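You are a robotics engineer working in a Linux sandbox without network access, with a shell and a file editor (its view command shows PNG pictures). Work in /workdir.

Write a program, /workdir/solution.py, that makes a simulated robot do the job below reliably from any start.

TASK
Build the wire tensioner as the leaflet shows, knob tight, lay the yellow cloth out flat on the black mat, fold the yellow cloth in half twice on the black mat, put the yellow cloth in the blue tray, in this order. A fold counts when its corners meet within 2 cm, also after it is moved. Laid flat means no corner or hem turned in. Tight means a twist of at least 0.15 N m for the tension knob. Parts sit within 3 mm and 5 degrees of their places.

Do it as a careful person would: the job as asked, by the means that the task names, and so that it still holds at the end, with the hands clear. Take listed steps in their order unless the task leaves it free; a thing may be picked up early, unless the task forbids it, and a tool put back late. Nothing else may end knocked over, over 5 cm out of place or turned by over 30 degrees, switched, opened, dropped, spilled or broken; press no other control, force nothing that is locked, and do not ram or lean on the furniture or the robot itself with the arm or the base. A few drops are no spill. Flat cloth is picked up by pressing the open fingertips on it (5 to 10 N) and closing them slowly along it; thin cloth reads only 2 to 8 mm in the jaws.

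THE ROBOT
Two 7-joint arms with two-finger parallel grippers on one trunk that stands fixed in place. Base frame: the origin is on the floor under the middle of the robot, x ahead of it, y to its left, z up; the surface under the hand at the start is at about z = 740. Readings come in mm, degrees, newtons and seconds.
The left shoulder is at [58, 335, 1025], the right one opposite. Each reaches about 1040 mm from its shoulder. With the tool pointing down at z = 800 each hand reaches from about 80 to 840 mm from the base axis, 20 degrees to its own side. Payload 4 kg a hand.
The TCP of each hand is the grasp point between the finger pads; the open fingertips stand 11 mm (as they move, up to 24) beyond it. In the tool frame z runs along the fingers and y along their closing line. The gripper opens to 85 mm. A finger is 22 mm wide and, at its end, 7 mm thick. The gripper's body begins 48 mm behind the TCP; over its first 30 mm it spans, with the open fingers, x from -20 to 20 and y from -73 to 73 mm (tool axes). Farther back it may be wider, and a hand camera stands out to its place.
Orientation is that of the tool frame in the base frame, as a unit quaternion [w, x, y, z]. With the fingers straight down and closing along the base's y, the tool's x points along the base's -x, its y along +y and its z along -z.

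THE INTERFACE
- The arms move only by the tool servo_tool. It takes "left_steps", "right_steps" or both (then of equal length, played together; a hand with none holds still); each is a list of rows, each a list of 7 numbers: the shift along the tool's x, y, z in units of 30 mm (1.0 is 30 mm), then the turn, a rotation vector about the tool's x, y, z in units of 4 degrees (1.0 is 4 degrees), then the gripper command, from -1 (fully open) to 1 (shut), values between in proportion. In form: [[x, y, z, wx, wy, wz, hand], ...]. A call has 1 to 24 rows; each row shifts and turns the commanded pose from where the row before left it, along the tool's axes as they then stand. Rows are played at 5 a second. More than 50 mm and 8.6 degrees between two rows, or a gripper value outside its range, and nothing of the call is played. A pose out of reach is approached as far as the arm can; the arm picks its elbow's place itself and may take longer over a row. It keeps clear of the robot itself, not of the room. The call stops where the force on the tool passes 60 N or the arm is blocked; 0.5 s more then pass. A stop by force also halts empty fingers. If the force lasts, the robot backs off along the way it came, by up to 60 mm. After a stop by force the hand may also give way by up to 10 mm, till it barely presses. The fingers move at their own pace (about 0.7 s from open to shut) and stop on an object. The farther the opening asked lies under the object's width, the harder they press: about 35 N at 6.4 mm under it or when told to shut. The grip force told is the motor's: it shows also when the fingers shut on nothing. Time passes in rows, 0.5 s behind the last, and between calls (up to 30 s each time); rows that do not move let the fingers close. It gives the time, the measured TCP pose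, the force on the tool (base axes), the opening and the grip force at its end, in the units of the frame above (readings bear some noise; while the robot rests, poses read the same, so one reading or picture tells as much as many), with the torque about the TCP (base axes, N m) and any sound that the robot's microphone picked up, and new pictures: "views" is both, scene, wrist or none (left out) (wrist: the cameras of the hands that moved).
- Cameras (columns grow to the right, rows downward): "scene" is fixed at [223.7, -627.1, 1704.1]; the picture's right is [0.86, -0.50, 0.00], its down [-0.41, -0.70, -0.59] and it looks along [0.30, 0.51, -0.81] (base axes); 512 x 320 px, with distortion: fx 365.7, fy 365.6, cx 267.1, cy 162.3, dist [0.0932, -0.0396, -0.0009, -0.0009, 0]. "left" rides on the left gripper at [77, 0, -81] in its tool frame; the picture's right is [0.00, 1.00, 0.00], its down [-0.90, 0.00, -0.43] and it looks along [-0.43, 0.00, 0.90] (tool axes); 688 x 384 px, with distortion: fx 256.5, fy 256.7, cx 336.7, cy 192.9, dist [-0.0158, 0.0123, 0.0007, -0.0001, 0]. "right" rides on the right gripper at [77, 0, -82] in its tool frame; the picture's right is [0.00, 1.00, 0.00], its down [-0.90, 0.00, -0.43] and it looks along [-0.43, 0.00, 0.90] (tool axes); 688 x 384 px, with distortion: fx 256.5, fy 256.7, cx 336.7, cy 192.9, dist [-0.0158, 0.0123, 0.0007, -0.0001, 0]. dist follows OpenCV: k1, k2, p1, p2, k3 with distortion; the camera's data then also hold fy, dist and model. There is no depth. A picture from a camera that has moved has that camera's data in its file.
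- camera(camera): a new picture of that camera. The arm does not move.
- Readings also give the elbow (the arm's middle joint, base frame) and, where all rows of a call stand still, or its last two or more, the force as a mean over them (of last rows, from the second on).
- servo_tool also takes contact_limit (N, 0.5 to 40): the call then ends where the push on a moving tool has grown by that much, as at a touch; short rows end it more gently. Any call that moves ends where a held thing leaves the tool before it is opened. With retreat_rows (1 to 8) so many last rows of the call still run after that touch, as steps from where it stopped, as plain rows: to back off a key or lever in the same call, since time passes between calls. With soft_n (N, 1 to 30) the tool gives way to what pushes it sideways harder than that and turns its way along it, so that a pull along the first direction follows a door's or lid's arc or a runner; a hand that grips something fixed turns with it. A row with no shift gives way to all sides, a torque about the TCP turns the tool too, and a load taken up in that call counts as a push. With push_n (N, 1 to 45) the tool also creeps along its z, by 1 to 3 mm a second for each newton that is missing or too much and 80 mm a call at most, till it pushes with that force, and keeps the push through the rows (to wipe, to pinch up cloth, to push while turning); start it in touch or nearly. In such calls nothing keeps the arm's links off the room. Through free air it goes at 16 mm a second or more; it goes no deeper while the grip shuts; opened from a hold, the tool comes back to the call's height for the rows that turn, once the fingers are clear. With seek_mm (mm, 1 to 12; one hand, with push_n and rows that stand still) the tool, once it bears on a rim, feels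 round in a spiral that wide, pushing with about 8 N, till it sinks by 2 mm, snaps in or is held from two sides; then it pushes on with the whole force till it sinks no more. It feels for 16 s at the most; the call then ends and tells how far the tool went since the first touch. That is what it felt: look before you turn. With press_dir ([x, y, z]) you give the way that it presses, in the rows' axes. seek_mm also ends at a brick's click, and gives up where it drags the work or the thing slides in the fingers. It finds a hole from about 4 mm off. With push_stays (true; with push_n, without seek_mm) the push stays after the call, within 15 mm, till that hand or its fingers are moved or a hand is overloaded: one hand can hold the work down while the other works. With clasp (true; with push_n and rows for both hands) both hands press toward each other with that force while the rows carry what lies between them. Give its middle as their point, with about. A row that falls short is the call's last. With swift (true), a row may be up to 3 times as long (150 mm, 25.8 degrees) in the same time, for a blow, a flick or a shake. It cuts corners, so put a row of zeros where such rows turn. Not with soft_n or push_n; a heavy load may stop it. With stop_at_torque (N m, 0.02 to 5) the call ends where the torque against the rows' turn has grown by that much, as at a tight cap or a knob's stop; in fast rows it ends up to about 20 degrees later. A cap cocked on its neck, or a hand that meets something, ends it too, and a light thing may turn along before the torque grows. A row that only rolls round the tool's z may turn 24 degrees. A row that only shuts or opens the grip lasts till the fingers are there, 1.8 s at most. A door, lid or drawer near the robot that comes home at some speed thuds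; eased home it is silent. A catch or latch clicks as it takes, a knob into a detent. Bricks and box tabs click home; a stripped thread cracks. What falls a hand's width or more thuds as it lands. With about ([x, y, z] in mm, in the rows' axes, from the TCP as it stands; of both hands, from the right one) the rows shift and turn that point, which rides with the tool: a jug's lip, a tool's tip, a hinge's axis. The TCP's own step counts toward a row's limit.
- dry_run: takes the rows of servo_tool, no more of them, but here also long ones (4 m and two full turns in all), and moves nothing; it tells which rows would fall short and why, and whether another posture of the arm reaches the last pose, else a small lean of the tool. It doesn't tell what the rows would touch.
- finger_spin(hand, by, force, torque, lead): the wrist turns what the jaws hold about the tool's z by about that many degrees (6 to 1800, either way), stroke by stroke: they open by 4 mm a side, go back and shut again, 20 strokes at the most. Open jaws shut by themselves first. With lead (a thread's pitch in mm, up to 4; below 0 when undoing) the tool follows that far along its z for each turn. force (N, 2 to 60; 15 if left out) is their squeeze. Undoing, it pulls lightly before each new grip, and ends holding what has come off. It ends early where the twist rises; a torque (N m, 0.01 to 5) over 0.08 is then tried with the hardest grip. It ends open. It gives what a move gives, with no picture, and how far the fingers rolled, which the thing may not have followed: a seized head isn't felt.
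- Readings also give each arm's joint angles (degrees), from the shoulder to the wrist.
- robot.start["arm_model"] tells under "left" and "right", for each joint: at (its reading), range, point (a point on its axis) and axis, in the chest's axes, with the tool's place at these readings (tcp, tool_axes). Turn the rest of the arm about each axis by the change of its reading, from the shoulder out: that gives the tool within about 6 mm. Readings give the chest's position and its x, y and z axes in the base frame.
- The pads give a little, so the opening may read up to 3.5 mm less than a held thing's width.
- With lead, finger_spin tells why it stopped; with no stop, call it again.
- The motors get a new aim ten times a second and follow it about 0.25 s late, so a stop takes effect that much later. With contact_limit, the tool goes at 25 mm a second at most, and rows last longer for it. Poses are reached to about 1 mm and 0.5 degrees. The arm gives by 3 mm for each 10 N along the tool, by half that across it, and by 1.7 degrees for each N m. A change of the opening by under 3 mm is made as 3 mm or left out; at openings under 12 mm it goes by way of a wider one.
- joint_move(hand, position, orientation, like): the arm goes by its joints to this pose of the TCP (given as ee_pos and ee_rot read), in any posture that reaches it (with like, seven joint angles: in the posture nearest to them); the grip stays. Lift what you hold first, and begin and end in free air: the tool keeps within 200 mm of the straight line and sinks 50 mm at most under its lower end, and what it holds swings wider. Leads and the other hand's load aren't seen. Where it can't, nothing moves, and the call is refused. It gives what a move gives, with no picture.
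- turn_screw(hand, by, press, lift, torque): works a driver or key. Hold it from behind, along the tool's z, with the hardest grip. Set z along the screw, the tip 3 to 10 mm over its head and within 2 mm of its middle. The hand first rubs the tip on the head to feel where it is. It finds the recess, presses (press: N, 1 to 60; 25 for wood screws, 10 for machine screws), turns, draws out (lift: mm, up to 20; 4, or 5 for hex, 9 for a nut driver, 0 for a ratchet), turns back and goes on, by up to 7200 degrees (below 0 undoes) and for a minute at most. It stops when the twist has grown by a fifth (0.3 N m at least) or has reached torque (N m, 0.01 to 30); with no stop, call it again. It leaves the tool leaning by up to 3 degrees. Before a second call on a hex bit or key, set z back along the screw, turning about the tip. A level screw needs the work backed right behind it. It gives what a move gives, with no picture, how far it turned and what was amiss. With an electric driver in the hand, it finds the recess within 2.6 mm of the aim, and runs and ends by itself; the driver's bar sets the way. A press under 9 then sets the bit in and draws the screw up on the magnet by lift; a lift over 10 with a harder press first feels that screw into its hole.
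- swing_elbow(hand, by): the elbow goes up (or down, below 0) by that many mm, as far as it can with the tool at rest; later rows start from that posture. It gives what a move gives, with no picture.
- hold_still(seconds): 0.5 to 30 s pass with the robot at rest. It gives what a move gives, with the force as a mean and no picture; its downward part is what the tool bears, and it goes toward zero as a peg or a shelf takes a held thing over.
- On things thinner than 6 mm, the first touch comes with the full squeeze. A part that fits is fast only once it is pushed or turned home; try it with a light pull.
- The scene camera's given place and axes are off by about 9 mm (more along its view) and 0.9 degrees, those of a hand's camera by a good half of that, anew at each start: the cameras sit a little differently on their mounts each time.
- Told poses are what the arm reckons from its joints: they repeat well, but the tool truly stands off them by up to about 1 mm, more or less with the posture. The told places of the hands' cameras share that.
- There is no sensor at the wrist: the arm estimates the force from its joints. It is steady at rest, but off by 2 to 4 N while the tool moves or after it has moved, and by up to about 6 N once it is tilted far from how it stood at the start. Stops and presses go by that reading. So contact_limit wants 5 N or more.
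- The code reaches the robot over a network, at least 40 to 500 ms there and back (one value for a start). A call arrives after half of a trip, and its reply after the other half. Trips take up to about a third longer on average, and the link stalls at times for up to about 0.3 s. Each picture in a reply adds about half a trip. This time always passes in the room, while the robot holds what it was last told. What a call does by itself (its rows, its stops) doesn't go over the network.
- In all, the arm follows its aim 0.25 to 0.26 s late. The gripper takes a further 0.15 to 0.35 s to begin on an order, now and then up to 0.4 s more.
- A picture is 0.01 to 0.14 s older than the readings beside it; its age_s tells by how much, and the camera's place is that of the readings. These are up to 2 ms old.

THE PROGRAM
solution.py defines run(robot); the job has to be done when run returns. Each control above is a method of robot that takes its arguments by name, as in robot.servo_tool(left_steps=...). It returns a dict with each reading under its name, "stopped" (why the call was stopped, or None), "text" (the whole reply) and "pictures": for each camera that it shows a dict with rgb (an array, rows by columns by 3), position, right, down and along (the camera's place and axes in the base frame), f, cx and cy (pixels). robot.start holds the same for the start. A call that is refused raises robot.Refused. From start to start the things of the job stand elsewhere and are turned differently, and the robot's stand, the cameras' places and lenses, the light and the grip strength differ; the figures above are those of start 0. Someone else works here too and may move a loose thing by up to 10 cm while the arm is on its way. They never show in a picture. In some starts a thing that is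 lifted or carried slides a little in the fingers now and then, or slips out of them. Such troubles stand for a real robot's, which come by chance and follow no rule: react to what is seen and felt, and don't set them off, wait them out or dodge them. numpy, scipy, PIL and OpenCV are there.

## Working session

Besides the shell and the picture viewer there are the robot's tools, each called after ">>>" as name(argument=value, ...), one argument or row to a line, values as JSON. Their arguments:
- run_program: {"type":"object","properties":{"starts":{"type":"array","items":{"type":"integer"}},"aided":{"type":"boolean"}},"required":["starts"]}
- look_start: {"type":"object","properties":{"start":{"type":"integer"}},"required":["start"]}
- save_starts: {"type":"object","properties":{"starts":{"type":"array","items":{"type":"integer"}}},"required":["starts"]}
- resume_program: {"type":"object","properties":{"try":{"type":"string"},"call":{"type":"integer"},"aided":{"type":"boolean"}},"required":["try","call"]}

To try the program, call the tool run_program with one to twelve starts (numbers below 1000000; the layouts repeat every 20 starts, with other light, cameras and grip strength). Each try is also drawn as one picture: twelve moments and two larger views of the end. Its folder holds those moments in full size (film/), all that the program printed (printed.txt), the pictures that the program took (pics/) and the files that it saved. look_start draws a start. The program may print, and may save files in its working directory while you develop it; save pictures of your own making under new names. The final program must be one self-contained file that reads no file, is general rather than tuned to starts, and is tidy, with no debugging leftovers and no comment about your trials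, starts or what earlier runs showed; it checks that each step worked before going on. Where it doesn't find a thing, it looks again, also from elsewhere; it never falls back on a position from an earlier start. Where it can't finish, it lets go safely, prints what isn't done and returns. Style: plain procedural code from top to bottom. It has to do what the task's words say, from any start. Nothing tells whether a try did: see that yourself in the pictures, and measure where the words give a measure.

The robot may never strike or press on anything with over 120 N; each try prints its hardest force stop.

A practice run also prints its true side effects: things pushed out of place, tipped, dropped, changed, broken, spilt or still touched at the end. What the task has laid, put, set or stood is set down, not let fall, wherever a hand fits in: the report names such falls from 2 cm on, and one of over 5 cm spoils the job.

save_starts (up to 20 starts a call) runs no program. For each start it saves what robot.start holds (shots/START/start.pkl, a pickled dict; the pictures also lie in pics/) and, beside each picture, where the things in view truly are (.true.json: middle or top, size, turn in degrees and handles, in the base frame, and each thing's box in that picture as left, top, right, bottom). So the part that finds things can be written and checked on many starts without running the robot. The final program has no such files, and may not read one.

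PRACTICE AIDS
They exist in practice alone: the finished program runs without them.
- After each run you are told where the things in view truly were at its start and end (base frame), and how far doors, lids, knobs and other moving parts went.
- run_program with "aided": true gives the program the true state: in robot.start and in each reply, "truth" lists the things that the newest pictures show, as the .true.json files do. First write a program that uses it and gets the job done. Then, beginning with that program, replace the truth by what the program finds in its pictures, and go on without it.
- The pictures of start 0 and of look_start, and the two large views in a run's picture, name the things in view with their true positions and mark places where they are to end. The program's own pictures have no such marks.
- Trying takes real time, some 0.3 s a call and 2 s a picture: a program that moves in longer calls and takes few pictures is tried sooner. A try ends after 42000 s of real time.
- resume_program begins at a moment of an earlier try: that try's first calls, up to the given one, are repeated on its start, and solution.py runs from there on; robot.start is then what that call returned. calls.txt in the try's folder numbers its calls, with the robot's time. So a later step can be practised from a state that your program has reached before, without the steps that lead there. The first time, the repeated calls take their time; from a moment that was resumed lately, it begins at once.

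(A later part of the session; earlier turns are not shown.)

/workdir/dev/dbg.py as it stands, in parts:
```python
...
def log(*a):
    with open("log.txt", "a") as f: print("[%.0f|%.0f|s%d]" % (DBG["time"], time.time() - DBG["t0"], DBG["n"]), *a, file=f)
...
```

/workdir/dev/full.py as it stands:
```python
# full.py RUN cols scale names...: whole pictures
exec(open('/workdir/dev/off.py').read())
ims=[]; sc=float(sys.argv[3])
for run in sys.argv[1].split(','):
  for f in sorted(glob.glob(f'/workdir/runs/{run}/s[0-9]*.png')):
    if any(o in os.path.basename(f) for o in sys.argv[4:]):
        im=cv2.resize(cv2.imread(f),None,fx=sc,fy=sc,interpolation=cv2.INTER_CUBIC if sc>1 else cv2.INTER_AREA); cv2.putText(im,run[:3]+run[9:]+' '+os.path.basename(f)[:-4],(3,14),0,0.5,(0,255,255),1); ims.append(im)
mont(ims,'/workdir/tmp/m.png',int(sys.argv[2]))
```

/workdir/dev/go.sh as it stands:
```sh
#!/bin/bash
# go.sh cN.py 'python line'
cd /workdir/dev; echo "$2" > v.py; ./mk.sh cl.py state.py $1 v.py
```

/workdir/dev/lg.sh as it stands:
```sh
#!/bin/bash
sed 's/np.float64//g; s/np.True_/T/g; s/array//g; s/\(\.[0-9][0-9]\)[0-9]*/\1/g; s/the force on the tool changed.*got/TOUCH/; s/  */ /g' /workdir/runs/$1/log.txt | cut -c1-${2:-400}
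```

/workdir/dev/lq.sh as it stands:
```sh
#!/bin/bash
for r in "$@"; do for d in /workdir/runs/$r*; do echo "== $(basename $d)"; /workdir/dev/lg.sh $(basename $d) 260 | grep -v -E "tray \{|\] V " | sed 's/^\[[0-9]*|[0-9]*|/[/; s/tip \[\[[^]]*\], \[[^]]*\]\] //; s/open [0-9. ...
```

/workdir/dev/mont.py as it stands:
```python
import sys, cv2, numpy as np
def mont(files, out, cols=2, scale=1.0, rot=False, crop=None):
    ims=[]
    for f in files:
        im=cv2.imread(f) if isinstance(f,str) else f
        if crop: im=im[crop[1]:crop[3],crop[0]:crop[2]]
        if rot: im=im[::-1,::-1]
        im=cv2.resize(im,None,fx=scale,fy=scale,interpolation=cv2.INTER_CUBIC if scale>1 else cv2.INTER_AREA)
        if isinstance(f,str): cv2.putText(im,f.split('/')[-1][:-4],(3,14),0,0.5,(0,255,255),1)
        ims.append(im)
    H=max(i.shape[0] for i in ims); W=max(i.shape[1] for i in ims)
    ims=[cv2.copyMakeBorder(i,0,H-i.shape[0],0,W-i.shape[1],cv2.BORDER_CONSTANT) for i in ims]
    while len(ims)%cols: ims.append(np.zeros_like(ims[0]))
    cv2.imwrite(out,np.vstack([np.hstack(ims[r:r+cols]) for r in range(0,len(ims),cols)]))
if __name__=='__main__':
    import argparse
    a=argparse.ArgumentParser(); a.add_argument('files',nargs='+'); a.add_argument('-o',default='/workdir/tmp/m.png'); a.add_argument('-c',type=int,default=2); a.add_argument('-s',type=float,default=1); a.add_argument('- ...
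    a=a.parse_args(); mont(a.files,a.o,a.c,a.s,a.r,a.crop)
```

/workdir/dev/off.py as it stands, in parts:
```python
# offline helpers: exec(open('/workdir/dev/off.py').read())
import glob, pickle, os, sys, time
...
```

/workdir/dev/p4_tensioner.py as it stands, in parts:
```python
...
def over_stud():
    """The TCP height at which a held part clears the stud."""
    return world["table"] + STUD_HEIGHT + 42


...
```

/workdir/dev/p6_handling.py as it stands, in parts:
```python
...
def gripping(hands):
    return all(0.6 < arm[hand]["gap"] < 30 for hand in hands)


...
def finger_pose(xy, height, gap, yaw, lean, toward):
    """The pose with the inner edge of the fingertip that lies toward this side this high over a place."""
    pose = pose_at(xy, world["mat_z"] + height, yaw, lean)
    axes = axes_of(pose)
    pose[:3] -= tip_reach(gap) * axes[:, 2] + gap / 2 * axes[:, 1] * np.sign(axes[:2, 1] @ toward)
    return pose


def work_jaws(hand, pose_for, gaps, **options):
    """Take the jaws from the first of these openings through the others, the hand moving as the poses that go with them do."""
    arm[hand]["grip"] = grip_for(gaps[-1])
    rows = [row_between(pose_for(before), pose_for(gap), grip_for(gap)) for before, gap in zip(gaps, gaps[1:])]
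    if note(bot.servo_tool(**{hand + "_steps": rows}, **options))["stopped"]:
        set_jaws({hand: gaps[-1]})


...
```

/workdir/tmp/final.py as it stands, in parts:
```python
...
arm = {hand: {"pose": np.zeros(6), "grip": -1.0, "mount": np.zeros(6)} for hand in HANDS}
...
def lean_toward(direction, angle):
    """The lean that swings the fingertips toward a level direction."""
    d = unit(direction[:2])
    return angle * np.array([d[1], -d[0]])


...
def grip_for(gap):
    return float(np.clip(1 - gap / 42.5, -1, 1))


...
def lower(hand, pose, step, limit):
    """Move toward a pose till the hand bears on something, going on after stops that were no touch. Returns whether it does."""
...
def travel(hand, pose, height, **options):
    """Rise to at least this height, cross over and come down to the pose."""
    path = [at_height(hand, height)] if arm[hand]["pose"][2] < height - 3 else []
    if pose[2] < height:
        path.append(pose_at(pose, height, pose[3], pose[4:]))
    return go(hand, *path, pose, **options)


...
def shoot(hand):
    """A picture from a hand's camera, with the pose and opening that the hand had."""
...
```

```bash
cd /workdir/dev; ./lq.sh 085 086; python3 full.py 085_start74,086_start72 4 0.6 edge raised half shut hung laid opened s013
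```

```text
== 085_start74
[s2] start [606, -143, 743] [[3, -5, 1], [-1, 6, 1], [8, -7, 7]] max 17 top 770.0 gap [85.2, 85.2]
[s3] pin [606, -142, 743] [[2, -4, 1], [0, 8, 2], [7, -5, 5]] max 15 top 770.0 gap [85.2, 60.4]
[s3] edge 2.9
[s5] raised [606, -142, 743] [[2, -4, 1], [0, 8, 2], [5, -4, 5]] max 13 top 829.0 gap [2.4, 60.4]
[s6] half [605, -144, 743] [[3, -5, 1], [-1, 6, 2], [6, -5, 5]] max 13 top 829.0 gap [2.4, 22.3]
[s7] shut [606, -143, 743] [[2, -4, 1], [4, 8, 4], [11, -13, 4]] max 22 top 829.0 gap [2.4, 4.0]
[s8] freed [606, -143, 743] [[2, -4, 1], [4, 8, 4], [11, -13, 4]] max 22 top 791.0 gap [40.4, 4.0]
[s10] hung [583, -93, 743] [[-1, -9, 2], [-69, -20, 235], [-56, -35, 231]] max 246 top 1003.0 gap [85.2, 3.1]
[s11] laid [485, 311, 745] [[4, -4, 2], [91, 60, 0], [128, 44, 2]] max 135 top 798.0 gap [85.2, 3.1]
[s12] opened [484, 311, 745] [[5, -4, 1], [106, 56, 0], [136, 38, 0]] max 142 top 792.0 gap [85.2, 23.6]
[s13] TRAY [484, 311, 745] [[5, -4, 2], [106, 56, 0], [143, 37, 0]] max 147 top 792.0 gap [85.2, 23.6]
== 086_start72
[s2] start [596, -71, 743] [[1, -6, 2], [-3, 5, 7], [-4, -9, 6]] max 14 top 770.0 gap [84.8, 85.1]
[s3] pin [597, -70, 743] [[0, -6, 2], [-4, 5, 9], [-5, -9, 7]] max 14 top 770.0 gap [84.8, 60.8]
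[s3] edge 8.0
[s5] raised [597, -70, 743] [[0, -6, 1], [-4, 5, 8], [-6, -8, 8]] max 14 top 828.0 gap [3.2, 60.5]
[s6] half [595, -71, 743] [[1, -6, 2], [-4, 5, 9], [-5, -8, 8]] max 14 top 828.0 gap [3.2, 22.4]
[s7] shut [598, -68, 743] [[0, -5, 1], [-5, -4, 17], [-7, -10, 12]] max 18 top 828.0 gap [3.2, 3.5]
[s8] freed [598, -68, 743] [[-1, -6, 1], [-5, -4, 17], [-7, -10, 12]] max 18 top 784.0 gap [40.0, 3.5]
[s10] hung [581, -24, 743] [[-3, -6, 2], [-62, -39, 243], [-69, -46, 238]] max 254 top 995.0 gap [85.1, 3.2]
[s11] laid [450, 370, 745] [[-2, -6, 0], [-5, 42, 11], [1, 29, 0]] max 50 top 798.0 gap [85.1, 3.2]
[s12] opened [451, 371, 745] [[-2, -6, 1], [-9, 41, 0], [5, 29, 0]] max 48 top 797.0 gap [85.1, 24.3]
[s13] TRAY [454, 368, 745] [[-2, -7, 1], [1, 37, 0], [11, 22, 0]] max 44 top 793.0 gap [85.1, 24.3]
```

View /workdir/tmp/m.png

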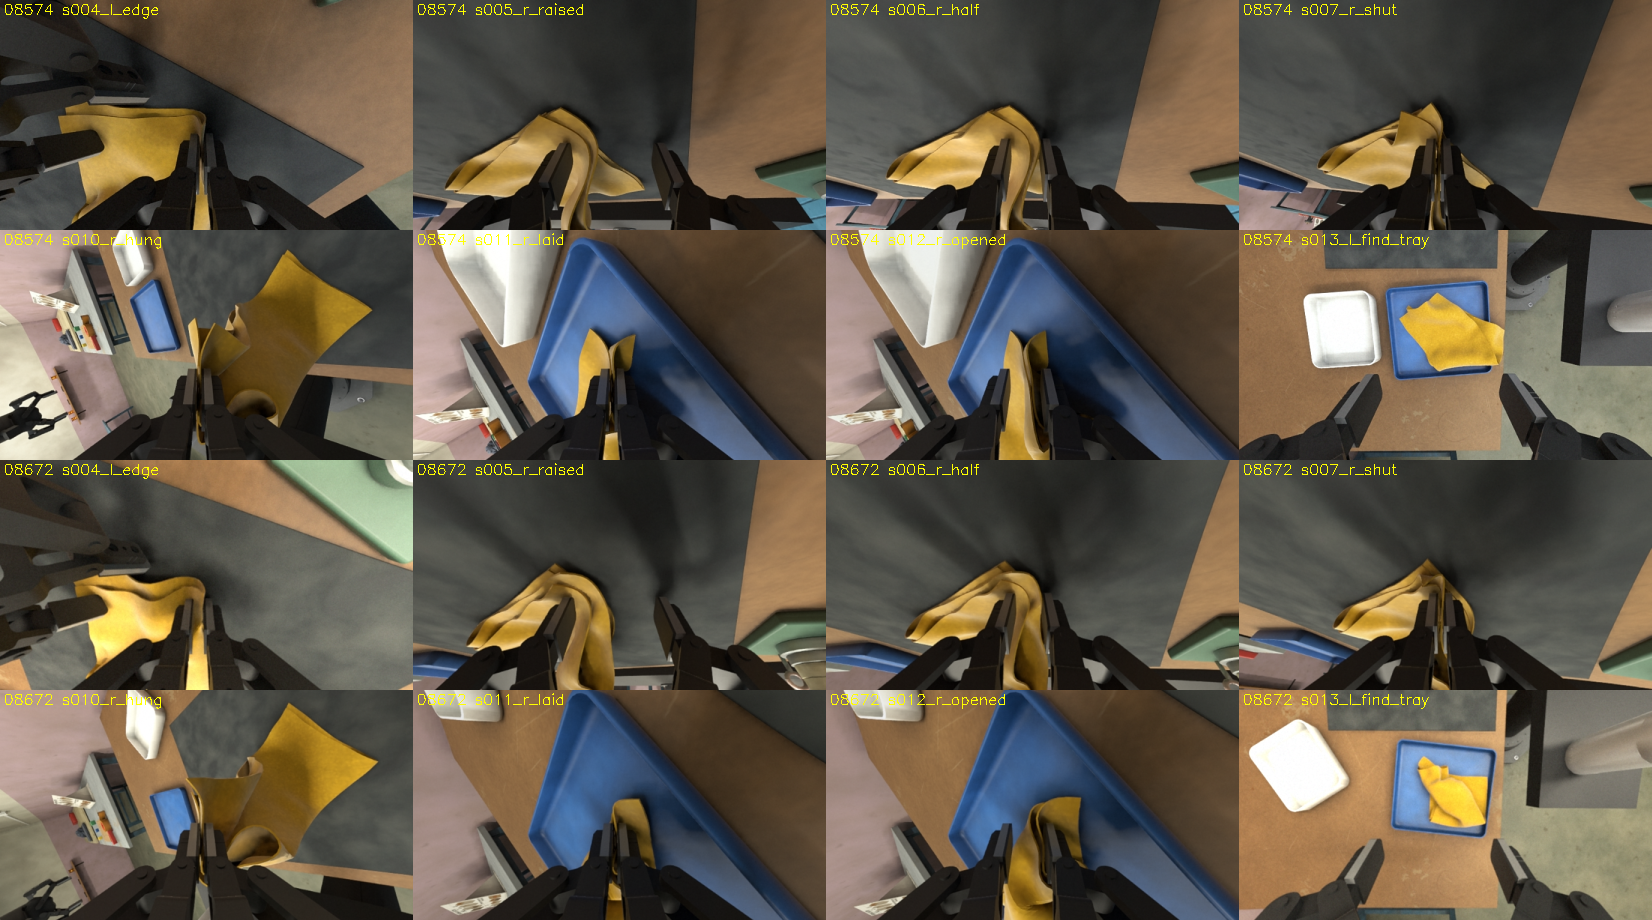

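```bash
cd /workdir/dev
cat > c40.py <<'EOF'
K = dict(push=25, rise=0, last=0, thick=0.9)
def take_folded_edge(hand, spot, inward, yaw, first, layers):
    def pose_for(gap, height=0.0):
        return finger_pose(spot, height, gap, yaw, lean_toward(inward, min(np.degrees(K["thick"] * layers / (gap + 7)), 10)), inward)
    arm[hand]["grip"] = grip_for(first)
    travel(hand, pose_for(first, 40), over_stud(), step=48)
    lower(hand, pose_for(first, 2), 5, 8)
    work_jaws(hand, pose_for, [first] * 3 + list(np.linspace(first, K["last"], int((first - K["last"]) / 3.6) + 1)) + [K["last"]], push_n=K["push"])
    if K["last"]:
        shoot(hand, "edge0")
        work_jaws(hand, lambda gap: pose_for(gap, K["rise"] * min(2 * (1 - gap / K["last"]), 1)), list(np.linspace(K["last"], 0, 5)) + [0])
    log("edge", arm[hand]["gap"]); shoot(hand, "edge")
    return gripping([hand])
def slide_stub(*a): return True
EOF
./go.sh "c38.py c40.py" 'V = "LIFT[4].update(depth=30,height=74,shift=20,top=84); slide_to_corner=slide_stub; grip4(outline)"'
```

```text
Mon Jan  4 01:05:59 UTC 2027
```

>>> resume_program(
  try="076_start74",
  call=404,
  aided=true,
)

```text
start 74: the program ran to its end; ended at 749 s after 18 calls; force stops 0; side effects: tn cloth is still touched; picture: runs/087_start74/film.png
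truly, at the start (base frame, mm): tensioner foot middle [469.0, -342.0, 791.0], turned -137.0 degrees; pressure disc middle [577.0, -414.0, 744.0], turned 88.0 degrees; felt pad middle [513.0, -531.0, 745.0], turned 113.0 degrees; felt pad middle [735.0, -361.0, 745.0], turned 47.0 degrees; pressure disc middle [594.0, -339.0, 744.0], turned -137.0 degrees; buffer sleeve middle [679.0, -408.0, 751.0], turned -51.0 degrees; thrust collar middle [675.0, -245.0, 744.0], turned 8.0 degrees; tension knob middle [735.0, -263.0, 748.0], turned -120.0 degrees; yellow cloth middle [756.0, 369.0, 760.0], its own corners [[794.0, 441.0, 781.0], [679.0, 446.0, 745.0], [692.0, 293.0, 776.0], [810.0, 292.0, 745.0]], 25% lying open; black mat top [595.0, 0.0, 742.0], turned -90.0 degrees; tray top [526.0, 374.0, 744.0], turned -86.0 degrees; blue tray middle [526.0, 374.0, 752.0], turned -86.0 degrees
truly, at the end (base frame, mm): tensioner foot middle [470.0, -342.0, 791.0], turned -137.0 degrees; pressure disc middle [471.0, -342.0, 766.0], turned 85.0 degrees; felt pad middle [471.0, -342.0, 785.0], turned 116.0 degrees; felt pad middle [471.0, -342.0, 775.0], turned 51.0 degrees; pressure disc middle [470.0, -342.0, 794.0], turned -135.0 degrees; buffer sleeve middle [471.0, -342.0, 809.0], turned -48.0 degrees; thrust collar middle [471.0, -342.0, 824.0], turned 30.0 degrees; tension knob middle [470.0, -342.0, 837.0], turned -165.0 degrees; yellow cloth middle [513.0, -88.0, 770.0], its own corners [[609.0, -132.0, 743.0], [606.0, -127.0, 746.0], [611.0, -139.0, 752.0], [594.0, -114.0, 750.0]], 22% lying open; black mat top [595.0, 0.0, 742.0], turned -90.0 degrees; tray top [526.0, 374.0, 744.0], turned -86.0 degrees; tensioner leaflet middle [935.0, -347.0, 873.0], turned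 -82.0 degrees
```

>>> resume_program(
  try="076_start72",
  call=464,
  aided=true,
)

```text
start 72: the program ran to its end; ended at 929 s after 18 calls; force stops 0; side effects: tn cloth is still touched; picture: runs/088_start72/film.png
truly, at the start (base frame, mm): tensioner foot middle [411.0, -223.0, 791.0], turned -16.0 degrees; pressure disc middle [368.0, -351.0, 744.0], turned -94.0 degrees; felt pad middle [426.0, -445.0, 745.0], turned -41.0 degrees; felt pad middle [451.0, -339.0, 745.0], turned -40.0 degrees; pressure disc middle [633.0, -401.0, 744.0], turned -124.0 degrees; buffer sleeve middle [563.0, -366.0, 751.0], turned 67.0 degrees; thrust collar middle [556.0, -221.0, 744.0], turned -55.0 degrees; tension knob middle [513.0, -309.0, 748.0], turned 173.0 degrees; yellow cloth middle [759.0, 366.0, 760.0], its own corners [[760.0, 447.0, 781.0], [656.0, 399.0, 745.0], [736.0, 269.0, 776.0], [841.0, 322.0, 745.0]], 25% lying open; black mat top [495.0, 50.0, 742.0], turned -90.0 degrees; tray top [417.0, 417.0, 744.0], turned -96.0 degrees; blue tray middle [417.0, 417.0, 752.0], turned -96.0 degrees
truly, at the end (base frame, mm): tensioner foot middle [411.0, -223.0, 791.0], turned -15.0 degrees; pressure disc middle [411.0, -223.0, 766.0], turned -90.0 degrees; felt pad middle [411.0, -223.0, 785.0], turned -17.0 degrees; felt pad middle [411.0, -222.0, 775.0], turned -32.0 degrees; pressure disc middle [411.0, -223.0, 794.0], turned -110.0 degrees; buffer sleeve middle [411.0, -222.0, 809.0], turned 71.0 degrees; thrust collar middle [411.0, -223.0, 824.0], turned -51.0 degrees; tension knob middle [411.0, -223.0, 837.0], turned 140.0 degrees; yellow cloth middle [521.0, -3.0, 766.0], its own corners [[606.0, -71.0, 743.0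], [605.0, -64.0, 745.0], [592.0, -91.0, 756.0], [578.0, -75.0, 759.0]], 24% lying open; tensioner leaflet middle [862.0, -350.0, 873.0], turned -89.0 degrees
```

```bash
cd /workdir/dev; ./lq.sh 087 088; python3 - <<'EOF'
exec(open('/workdir/dev/off.py').read())
ims=[]
for r in ('087_start74','088_start72','083_start74','082_start72','076_start67','076_start69'):
    f=sorted(glob.glob(f'/workdir/runs/{r}/*r_free_corner.png'))[0]
    im=cv2.resize(cv2.imread(f)[0:220,200:480],None,fx=1.9,fy=1.9,interpolation=cv2.INTER_CUBIC); cv2.putText(im,r,(3,14),0,0.5,(0,255,255),1); ims.append(im)
mont(ims,'/workdir/tmp/m.png',3)
EOF
```

```text
== 087_start74
[s2] start [606, -143, 743] [[3, -5, 1], [-1, 6, 1], [8, -7, 7]] max 17 top 770.0 gap [85.2, 85.2]
[s3] clamp [606, -142, 743] [[2, -4, 1], [-1, 7, 3], [7, -5, 6]] max 15 top 770.0 gap [85.2, 0.0]
[s3] edge 8.4
[s5] clamped [606, -142, 743] [[3, -5, 1], [0, 7, 2], [8, -6, 6]] max 16 top 771.0 gap [8.4, 0.0]
[s6] unclamped [608, -139, 743] [[2, -6, 1], [1, 7, 1], [8, -6, 4]] max 15 top 771.0 gap [8.4, 0.0]
[s6] short [(([ 488., -121., 841., 117., -8., -29.]), ([ 489., -115., 824., 117., -7., -28.]), ([ 60., 43., 8., 95., 35., 23., -23
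[s7] raised [609, -132, 743] [[0, -6, 3], [-1, 7, 9], [-5, -23, 7]] max 30 top 860.0 gap [3.1, 85.2]
[s7] True
== 088_start72
[s2] start [596, -71, 743] [[1, -6, 2], [-3, 5, 7], [-4, -9, 6]] max 14 top 770.0 gap [84.8, 85.1]
[s3] clamp [596, -71, 743] [[1, -7, 1], [-2, 4, 5], [-4, -9, 5]] max 13 top 770.0 gap [84.8, 0.0]
[s3] edge 8.0
[s5] clamped [596, -71, 743] [[1, -7, 1], [-2, 4, 5], [-4, -9, 5]] max 13 top 771.0 gap [8.0, 0.0]
[s6] unclamped [604, -67, 743] [[0, -7, 1], [-2, 6, 6], [-7, -7, 6]] max 14 top 770.0 gap [8.0, 0.0]
[s6] short [(([477., -33., 841., 108., -12., -27.]), ([478., -27., 827., 108., -12., -27.]), ([ 58., 36., 17., 114., 15., 5., 10.]
[s7] raised [606, -71, 743] [[1, -7, 2], [-19, 15, 13], [-28, -5, 16]] max 32 top 857.0 gap [2.6, 84.8]
[s7] True
```

View /workdir/tmp/m.png

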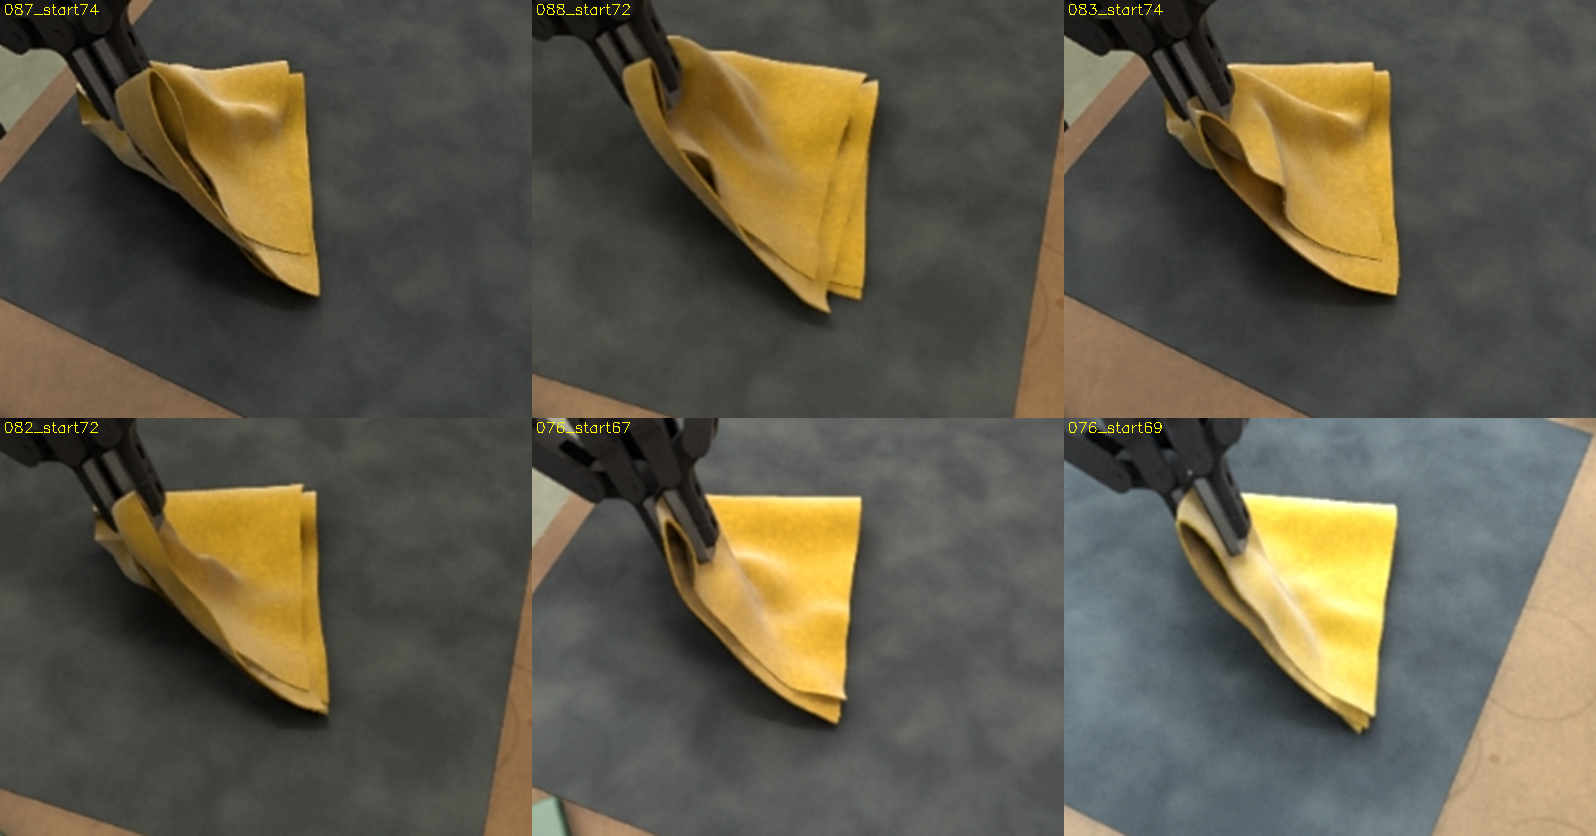

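```bash
cd /workdir/dev; wc -l p*.py; cat p7*.py p8*.py
```

```text
   388 p1_core.py
   152 p2_survey.py
   158 p3_parts.py
   387 p4_tensioner.py
   145 p5_cloth.py
   540 p6_handling.py
   287 p7_fold.py
    91 p8_job.py
    18 pk.py
  2166 total


# ---------------------------------------------------------------- folding the cloth

STRIP_TURN, SHEAR = 10.0, -5.0
FACE_LEAN = 44.0
LAND = (34, 34)
LIFT = {2: {"inset": 12, "depth": 22, "height": 105, "shift": 23, "top": 105, "entry": 28, "under": 24, "along": 22},
        4: {"inset": 48, "depth": 42, "height": 68, "shift": 24, "top": 82, "entry": 46, "under": 37, "along": 28}}


def press_on(hand, spot, yaw, lean=(0.0, 0.0)):
    """Put the shut fingers lightly on a spot of the cloth."""
    arm[hand]["grip"] = 1.0
    if travel(hand, tip_pose(hand, spot, 40, yaw, lean=lean), over_stud(), step=48):
        lower(hand, tip_pose(hand, spot, 0, yaw, lean=lean), 5, 7)


def slide_off(hands, way):
    """Open the tilted jaws, the lower fingers staying where they are, and draw them back from the cloth."""
    steps = {}
    for hand in hands:
        upward = float(np.sign(axes_of(arm[hand]["pose"])[:2, 1] @ -way))
        rows = [(upward * 4, 0, 10), (upward * 4, 0, 18), (upward * 4, 0, 26)] + [(0, 0, 26)] * 2 + [(0, -8, 26)] * 8
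        steps[hand + "_steps"] = [[0.0, y / 30, z / 30, 0.0, 0.0, 0.0, grip_for(gap)] for y, z, gap in rows]
        arm[hand]["grip"] = grip_for(26)
    note(bot.servo_tool(**steps))


def corners_to_fold(outline):
    """The flat cloth's corners, named as they will lie once its long sides run from right to left."""
    return np.roll(corners_of(outline), int(full_sides(outline)[0] == LONG_SIDE), 0)


def shear_of(corners):
    """How far the far hem lies to the left of the near one."""
    return (corners[1:3].mean(0) - corners[[0, 3]].mean(0)) @ unit(corners[2:].sum(0) - corners[:2].sum(0))


def square_up(outline):
    """Stretch the flat cloth along a diagonal till it has the slight shear with which its layers will meet. Returns its outline."""
    spring = 4.0
    for _ in range(5):
        corners = corners_to_fold(outline)
        excess = shear_of(corners) - SHEAR
        log("shear", round(shear_of(corners), 1), round(spring, 1), round(tshear(), 1), *flatness())
        if abs(excess) < 2.5:
            break
        ends = sorted(corners[[3, 1]] if excess > 0 else corners[[2, 0]], key=lambda end: -end[1])
        outward = unit(ends[0] - ends[1])
        press_and_draw({hand: end - 20 * SIDE[hand] * outward for hand, end in zip(HANDS, ends)},
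                       {hand: (0.375 * abs(excess) + spring) * SIDE[hand] * outward for hand in HANDS})
        outline = look_at_mat()
        tlog("VIEW")
        if outline is None:
            break
        spring = np.clip(spring + 0.3 * np.sign(excess) * (shear_of(corners_to_fold(outline)) - SHEAR), 1, 14)
    return outline


def first_fold(outline):
    """Pinch up the middles of the short hems and trail the doubled cloth down, its crease toward the robot."""
    corners = corners_to_fold(outline)
    middles = {"left": corners[2:].mean(0), "right": corners[:2].mean(0)}
    across = unit(middles["left"] - middles["right"])
    along = heading(bearing(across) - 90)
    pinches = {hand: dict(pinch_from(middle - 10 * SIDE[hand] * across - PINCH_GAP / 2 * along, along, 0.5),
                          yaw=90 * SIDE[hand] + bearing(along)) for hand, middle in middles.items()}
    if not pinch_up(pinches):
        return False
    _, half, _, yaws = held_pair()
    way, hanging, (mat_x, mat_y) = heading(180 + STRIP_TURN), SHORT_SIDE / 2 - 17, world["mat"]["middle"]
    right_end = min(max(mat_y - 190, world["foot"]["middle"][1] + 120), mat_y + 185 - LONG_SIDE)
    end = np.array([max(440, mat_x - 140), right_end + LONG_SIDE / 2])
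    stations = [pair_poses(end - back * way, half + 4, STRIP_TURN, height, yaws, height < 50, lean_toward(way, -tilt))
                for back, height, tilt in ((hanging + 30, hanging - 12, 12), (65, 45, 25), (30, 16, 25), (0, 5, 25))]
    if not lift_pair(end - (hanging + 100) * way, STRIP_TURN, hanging + 18, 4):
        return False
    tsee("hang")
    if not carry(stations, 22):
        return False
    slide_off(HANDS, way)
    return True


def free_corner(hand, near, outward):
    """Look from outside at this hand's end of the folded cloth. Returns its far corner, or None."""
    arm[hand]["grip"] = -1.0
    travel(hand, viewing_pose(near + 110 * outward, world["table"] + 270, bearing(outward), 45), over_stud(), step=48, within=15)
    outline = cloth_in([shoot(hand)], near, 150)
    if outline is None:
        return None
    return outline[np.argmax(outline @ (outward + heading(bearing(outward) - 90 * SIDE[hand])))]


def slide_to_corner(hand, corner, top, far, layers):
    """Put the open jaws over the hem that rises from a corner to its top, slide down it and shut them near the corner.

    Returns whether they hold so many layers."""
    inward, yaw = heading(bearing(far) - 90 * SIDE[hand]), bearing(far) + 180 * SIDE[hand]
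    foot = with_z(corner, world["mat_z"] + 3)
    hem, fingers = unit(top - foot), unit([*inward, -1 / np.tan(np.radians(FACE_LEAN))])
    closing = unit(np.cross(hem, fingers))
    axes = np.column_stack([np.cross(closing, fingers), closing, fingers])
    spot, lean = corner - LIFT[layers]["along"] * far + LIFT[layers]["under"] * inward, lean_toward(inward, FACE_LEAN)

    def on_hem(gap, depth=LIFT[layers]["entry"]):
        return pose_from(foot + 53 / hem[2] * hem - 12 * SIDE[hand] * closing + (depth - tip_reach(gap)) * fingers, axes, yaw)

    def at_corner(gap):
        return finger_pose(spot, 8, gap, yaw, lean, -inward)

    arm[hand]["grip"] = grip_for(70)
    if not (go(hand, on_hem(70, -65), on_hem(70, -30)) and go(hand, on_hem(70), step=8)):
        log("under missed", on_hem(70), arm[hand]["pose"], arm[hand]["joints"])
        return False
    tlayers("under", hand)
    work_jaws(hand, on_hem, [70, 60, 50, 40, 30, 30])
    if not go(hand, at_corner(30), step=6):
        log("slide missed", at_corner(30), arm[hand]["pose"], arm[hand]["joints"])
        return False
    tlayers("slid", hand)
    work_jaws(hand, at_corner, [30, 20, 10, 0, 0, 0])
    tlayers("shut", hand)
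    return 1.2 * layers - 0.85 < arm[hand]["gap"] < 12


def take_corner(hand, free, creased, layers):
    """Raise the end of the first crease with the other hand, so that this one can take the free corner by its faces.

    Returns whether it holds all the layers there. If not, both hands have let go."""
    other, far, lift = HANDS[hand == "left"], unit(free - creased), LIFT[layers]
    inward, yaw = heading(bearing(far) - 90 * SIDE[hand]), bearing(far) - 90 * SIDE[hand]
    spot, shift = creased + lift["inset"] * inward + lift["depth"] * far, lift["shift"] * far + 22 * inward
    raised = tip_pose(other, spot + shift, lift["height"], yaw, lean=lean_toward(far, 22) + lean_toward(inward, -20))
    if layers > 2:
        press_on(hand, free - 24 * far + 24 * inward, yaw + 270 * SIDE[hand], lean_toward(inward, 30))
        tlayers("clamp", hand)
    else:
        park(hand)
    held = take_folded_edge(other, spot, far, yaw, lift["depth"] + 22, layers)
    if layers > 2:
        tlayers("clamped", hand)
        go(hand, at_height(hand, arm[hand]["pose"][2] + 50))
        tlayers("unclamped", hand)
    if held and carry([{other: raised}], 12) and arm[other]["gap"] > 1.3:
        corner = free_corner(hand, free - 30 * far - 20 * inward, -inward)
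        tlayers("raised", None)
        if corner is not None and distance(corner, free) < 80:
            top = with_z(creased + shift + lift["depth"] * far, world["mat_z"] + lift["top"])
            if slide_to_corner(hand, corner, top, far, layers):
                return True
            slide_off([hand], -inward)
            park(hand)
    if held:
        go(other, tip_pose(other, spot - 0.5 * lift["depth"] * far, 12, yaw), step=12)
    set_jaws({other: 44})
    return False


def corner_below(near, far, way):
    """The lower layers' far corner, as the left camera sees it past the fingers that hold the upper ones."""
    yellow, _, places = yellow_in(shoot("left"), near, 50, world["mat_z"] + 2)
    points = places[largest(opened(yellow, 1) & ((places - fingertips("left")) @ way > 15) & (within_rectangle(places, world["mat"]) > -8))]
    log("below", near, len(points) and points[np.argmax(points @ (far + way))])
    return points[np.argmax(points @ (far + way))] if len(points) > 100 else near


def second_fold(outline):
    """Turn the left half of the doubled cloth over onto the right half, corner on corner. Returns whether it got there."""
    corners = corners_of(outline)
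    if not take_corner("left", corners[2], corners[3], 2):
        return False
    corner, far, span = corners[1], unit(corners[1] - corners[0]), distance(*corners[1:3]) - 40
    way, yaw = heading(bearing(far) - 90), bearing(far) + 180

    def over(back, height, lean):
        return tip_pose("left", corner - LAND[0] * far - (LAND[1] + back) * way, height, yaw, lean=lean_toward(way, lean))

    def both_over(back, height, lean, apart):
        return {"left": over(back, height, lean),
                "right": tip_pose("right", corner - (LAND[0] + apart) * far - (LAND[1] + back - 5) * way, height + 5 + 0.5 * lean,
                                  yaw - 270, lean=lean_toward(way, -20) + lean_toward(far, 9 + 0.3 * lean))}

    arc = ((0.85, 65, 25, 85), (0.68, 88, 15, 85), (0.42, 100, 5, 88), (0.22, 65, 0, 94), (0.08, 28, 0, 104))
    if not carry([both_over(share * span, *rest_of_it) for share, *rest_of_it in arc], 15, ["left"]):
        return False
    corner = corner_below(corner, far, way)
    carry([both_over(0.08 * span, *arc[-1][1:])], 8, ["left"])
    tlayers("both", "right")
    set_jaws({"right": 35})
    go("right", at_height("right", arm["right"]["pose"][2] + 60))
    park("right")
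    corner = corner_below(corner, far, way)
    tlayers("over", None)
    landed = over(0, 9, -12)
    if not carry([{"left": over(5, 20, -8)}, {"left": landed}], 10):
        return False
    place, lean = fingertips("left"), landed[4:]
    tlayers("lean", "left")
    work_jaws("left", lambda gap: finger_pose(place, 0.2 * gap, gap, yaw, lean, -way), [0, 10, 20, 30, 30])
    tlayers("opened", "left")
    go("left", *(finger_pose(place + on * way, height, 30, yaw, lean, -way) for on, height in ((20, 27), (25, 70))), step=10)
    return True


def is_folded(outline, sides, play):
    """Whether the outline is a rectangle of this depth and width, so that no layer stands out from the others."""
    if outline is None:
        return False
    excess = sides_of(outline) - np.tile(sides, 2)
    log("folded?", excess, round(area_of(outline) / np.prod(sides), 3), round(deepest_dent(outline), 1), corners_show(outline, 9))
    return np.all(np.abs(excess) < np.tile(play, 2)) and abs(area_of(outline) / np.prod(sides) - 1) < 0.14


def is_strip(outline):
    return is_folded(outline, (150, 340), (12, 18))


def is_packet(outline):
    return is_folded(outline, (150, 166), (22, 24))


# ---------------------------------------------------------------- putting the cloth in the tray

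TRAY_SIDES, TRAY_RIM = np.array([220.0, 240.0]), 25.0


def tray_in(picture, centre, half):
    """The blue tray's rim in this picture, or None."""
    rgb, valid, origin = top_view(picture, centre, half, world["table"] + TRAY_RIM, 2.0)
    red, _, blue = np.moveaxis(np.log(blur(rgb, 0.8) + 4), -1, 0)
    wooden = valid & (red - blue > 0.2)
    if not wooden.any():
        return None
    labels, count = ndimage.label(closed(opened(valid & (blue - red > np.median((blue - red)[wooden]) + 0.78), 1), 5))
    for label in range(1, count + 1):
        tray = rectangle_of(labels == label, origin, 2.0)
        if np.abs(np.sort(tray["sides"]) - TRAY_SIDES).max() < 25:
            return tray
    return None


def find_tray():
    """Look over the table for the blue tray, and then at it from straight above. Returns it and that picture."""
    arm["left"]["grip"] = -1.0
    for spot in ((-70, 370), (60, 480), (-140, 500), (60, 280), (0, 600)):
        xy = world["mat"]["middle"] + spot
        for _ in range(3):
            travel("left", viewing_pose(xy, world["table"] + 400, 90, 20), over_stud(), step=48, within=15)
            picture = shoot("left")
            tray = tray_in(picture, xy, 360)
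            log("tray", tray)
            if tray is None:
                break
            if distance(tray["middle"], xy) < 50:
                return tray, picture
            xy = tray["middle"]
    raise Trouble("the blue tray was not found")


def put_in_tray(outline):
    """Let the folded cloth hang from its four corners and trail it down across the tray's floor. Returns whether it got there."""
    corners = corners_of(outline)
    if not take_corner("right", corners[1], corners[0], 4):
        return False
    set_jaws({"left": 40})
    go("left", at_height("left", arm["left"]["pose"][2] + 60))
    tray, _ = find_tray()
    go("left", pose_at((320, tray["middle"][1] + 230), 1090, 90), step=48, within=15)
    start, diagonal, far = fingertips("right"), unit(corners[3] - corners[1]), bearing(corners[1] - corners[0])
    way, yaw, inward = heading(tray["yaw"] - 58), tray["yaw"] - 195, heading(tray["yaw"] + 75)
    end = tray["middle"] + 56 * heading(tray["yaw"] - 45)
    lifting = [tip_pose("right", start + on * diagonal, height, far - 180, lean=lean_toward(heading(far + 90), 42))
               for on, height in ((10, 50), (60, 150), (110, 235))]
    laying = [tip_pose("right", end - back * way, height, yaw, lean=lean_toward(inward, lean))
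              for back, height, lean in ((160, 235, 55), (140, 172, 52), (70, 88, 46), (20, 30, 40), (0, 4, 37))]
    if not (carry([{"right": pose} for pose in lifting], 15) and carry([{"right": pose} for pose in laying], 20)):
        return False
    tlayers("laid", "right")
    work_jaws("right", lambda gap: finger_pose(end, 0, gap, yaw, laying[-1][4:], -inward), [0, 8, 16, 24, 24])
    tlayers("opened", "right")
    drawn = arm["right"]["pose"] + [*(60 * heading(tray["yaw"] - 42)), 3, 0, 0, 0]
    go("right", drawn, step=6)
    tlayers("off", "right")
    park("right")
    return True


# ---------------------------------------------------------------- the job

ATTEMPTS = 10


def after(step, outline):
    """Do a step on the cloth and set down what is still held if it fails. Returns the cloth's outline on the mat."""
    if not step(outline):
        log("FAIL", step.__name__)
        let_go()
    return look_at_mat()


def fold_twice(outline):
    """Fold the flat cloth twice. Returns its outline, or None if a fold has come out badly."""
    outline = square_up(outline)
    if outline is None or not lies_flat(outline):
        return None
    outline = after(first_fold, outline)
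    peek("FOLD1", outline)
    for _ in range(3):
        if not is_strip(outline):
            break
        outline = after(second_fold, outline)
        peek("FOLD2", outline)
        if is_packet(outline):
            return outline
    return None


def lies_in_tray():
    """Whether the cloth lies folded on the tray's floor."""
    tray, picture = find_tray()
    outline = cloth_in([picture], tray["middle"], 200, 4)
    peek("TRAY", outline)
    log("inside", outline is not None and round(within_rectangle(outline, tray).min()))
    return is_packet(outline) and within_rectangle(outline, tray).min() > 0 and truly_met()


def put_away(outline):
    """Move the folded cloth into the tray. Returns whether it lies there, still folded."""
    for _ in range(3):
        if put_in_tray(outline):
            return lies_in_tray()
        log("FAIL tray")
        let_go()
        outline = look_at_mat()
        peek("AGAIN", outline)
        if not is_packet(outline):
            break
    return False


def do_job(left_to_do):
    """Do the steps in their order, and keep the list of those that are not done."""
    survey()
    build_tensioner()
    del left_to_do[0]
    log("BUILT")
    fetch_cloth()
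    cloth_steps = list(left_to_do)
    for _ in range(ATTEMPTS):
        left_to_do[:] = cloth_steps
        outline = lay_flat()
        log("FLAT")
        del left_to_do[0]
        outline = fold_twice(outline)
        if outline is not None and put_away(outline):
            left_to_do.clear()
            return
    raise Trouble("the cloth's corners did not stay together")


def run(robot):
    global bot
    bot = robot
    begin(robot)
    note(robot.start)
    note_cameras(robot.start)
    left_to_do = ["build the tensioner", "lay the cloth out flat", "fold the cloth twice", "put the cloth in the tray"]
    try:
        do_job(left_to_do)
    except (Trouble, robot.Refused) as reason:
        print("Not done: %s (%s)." % (", ".join(left_to_do), reason))
        log("TROUBLE", reason)
        let_go()
    for hand in HANDS:
        park(hand)
    log("DONE", left_to_do)
```

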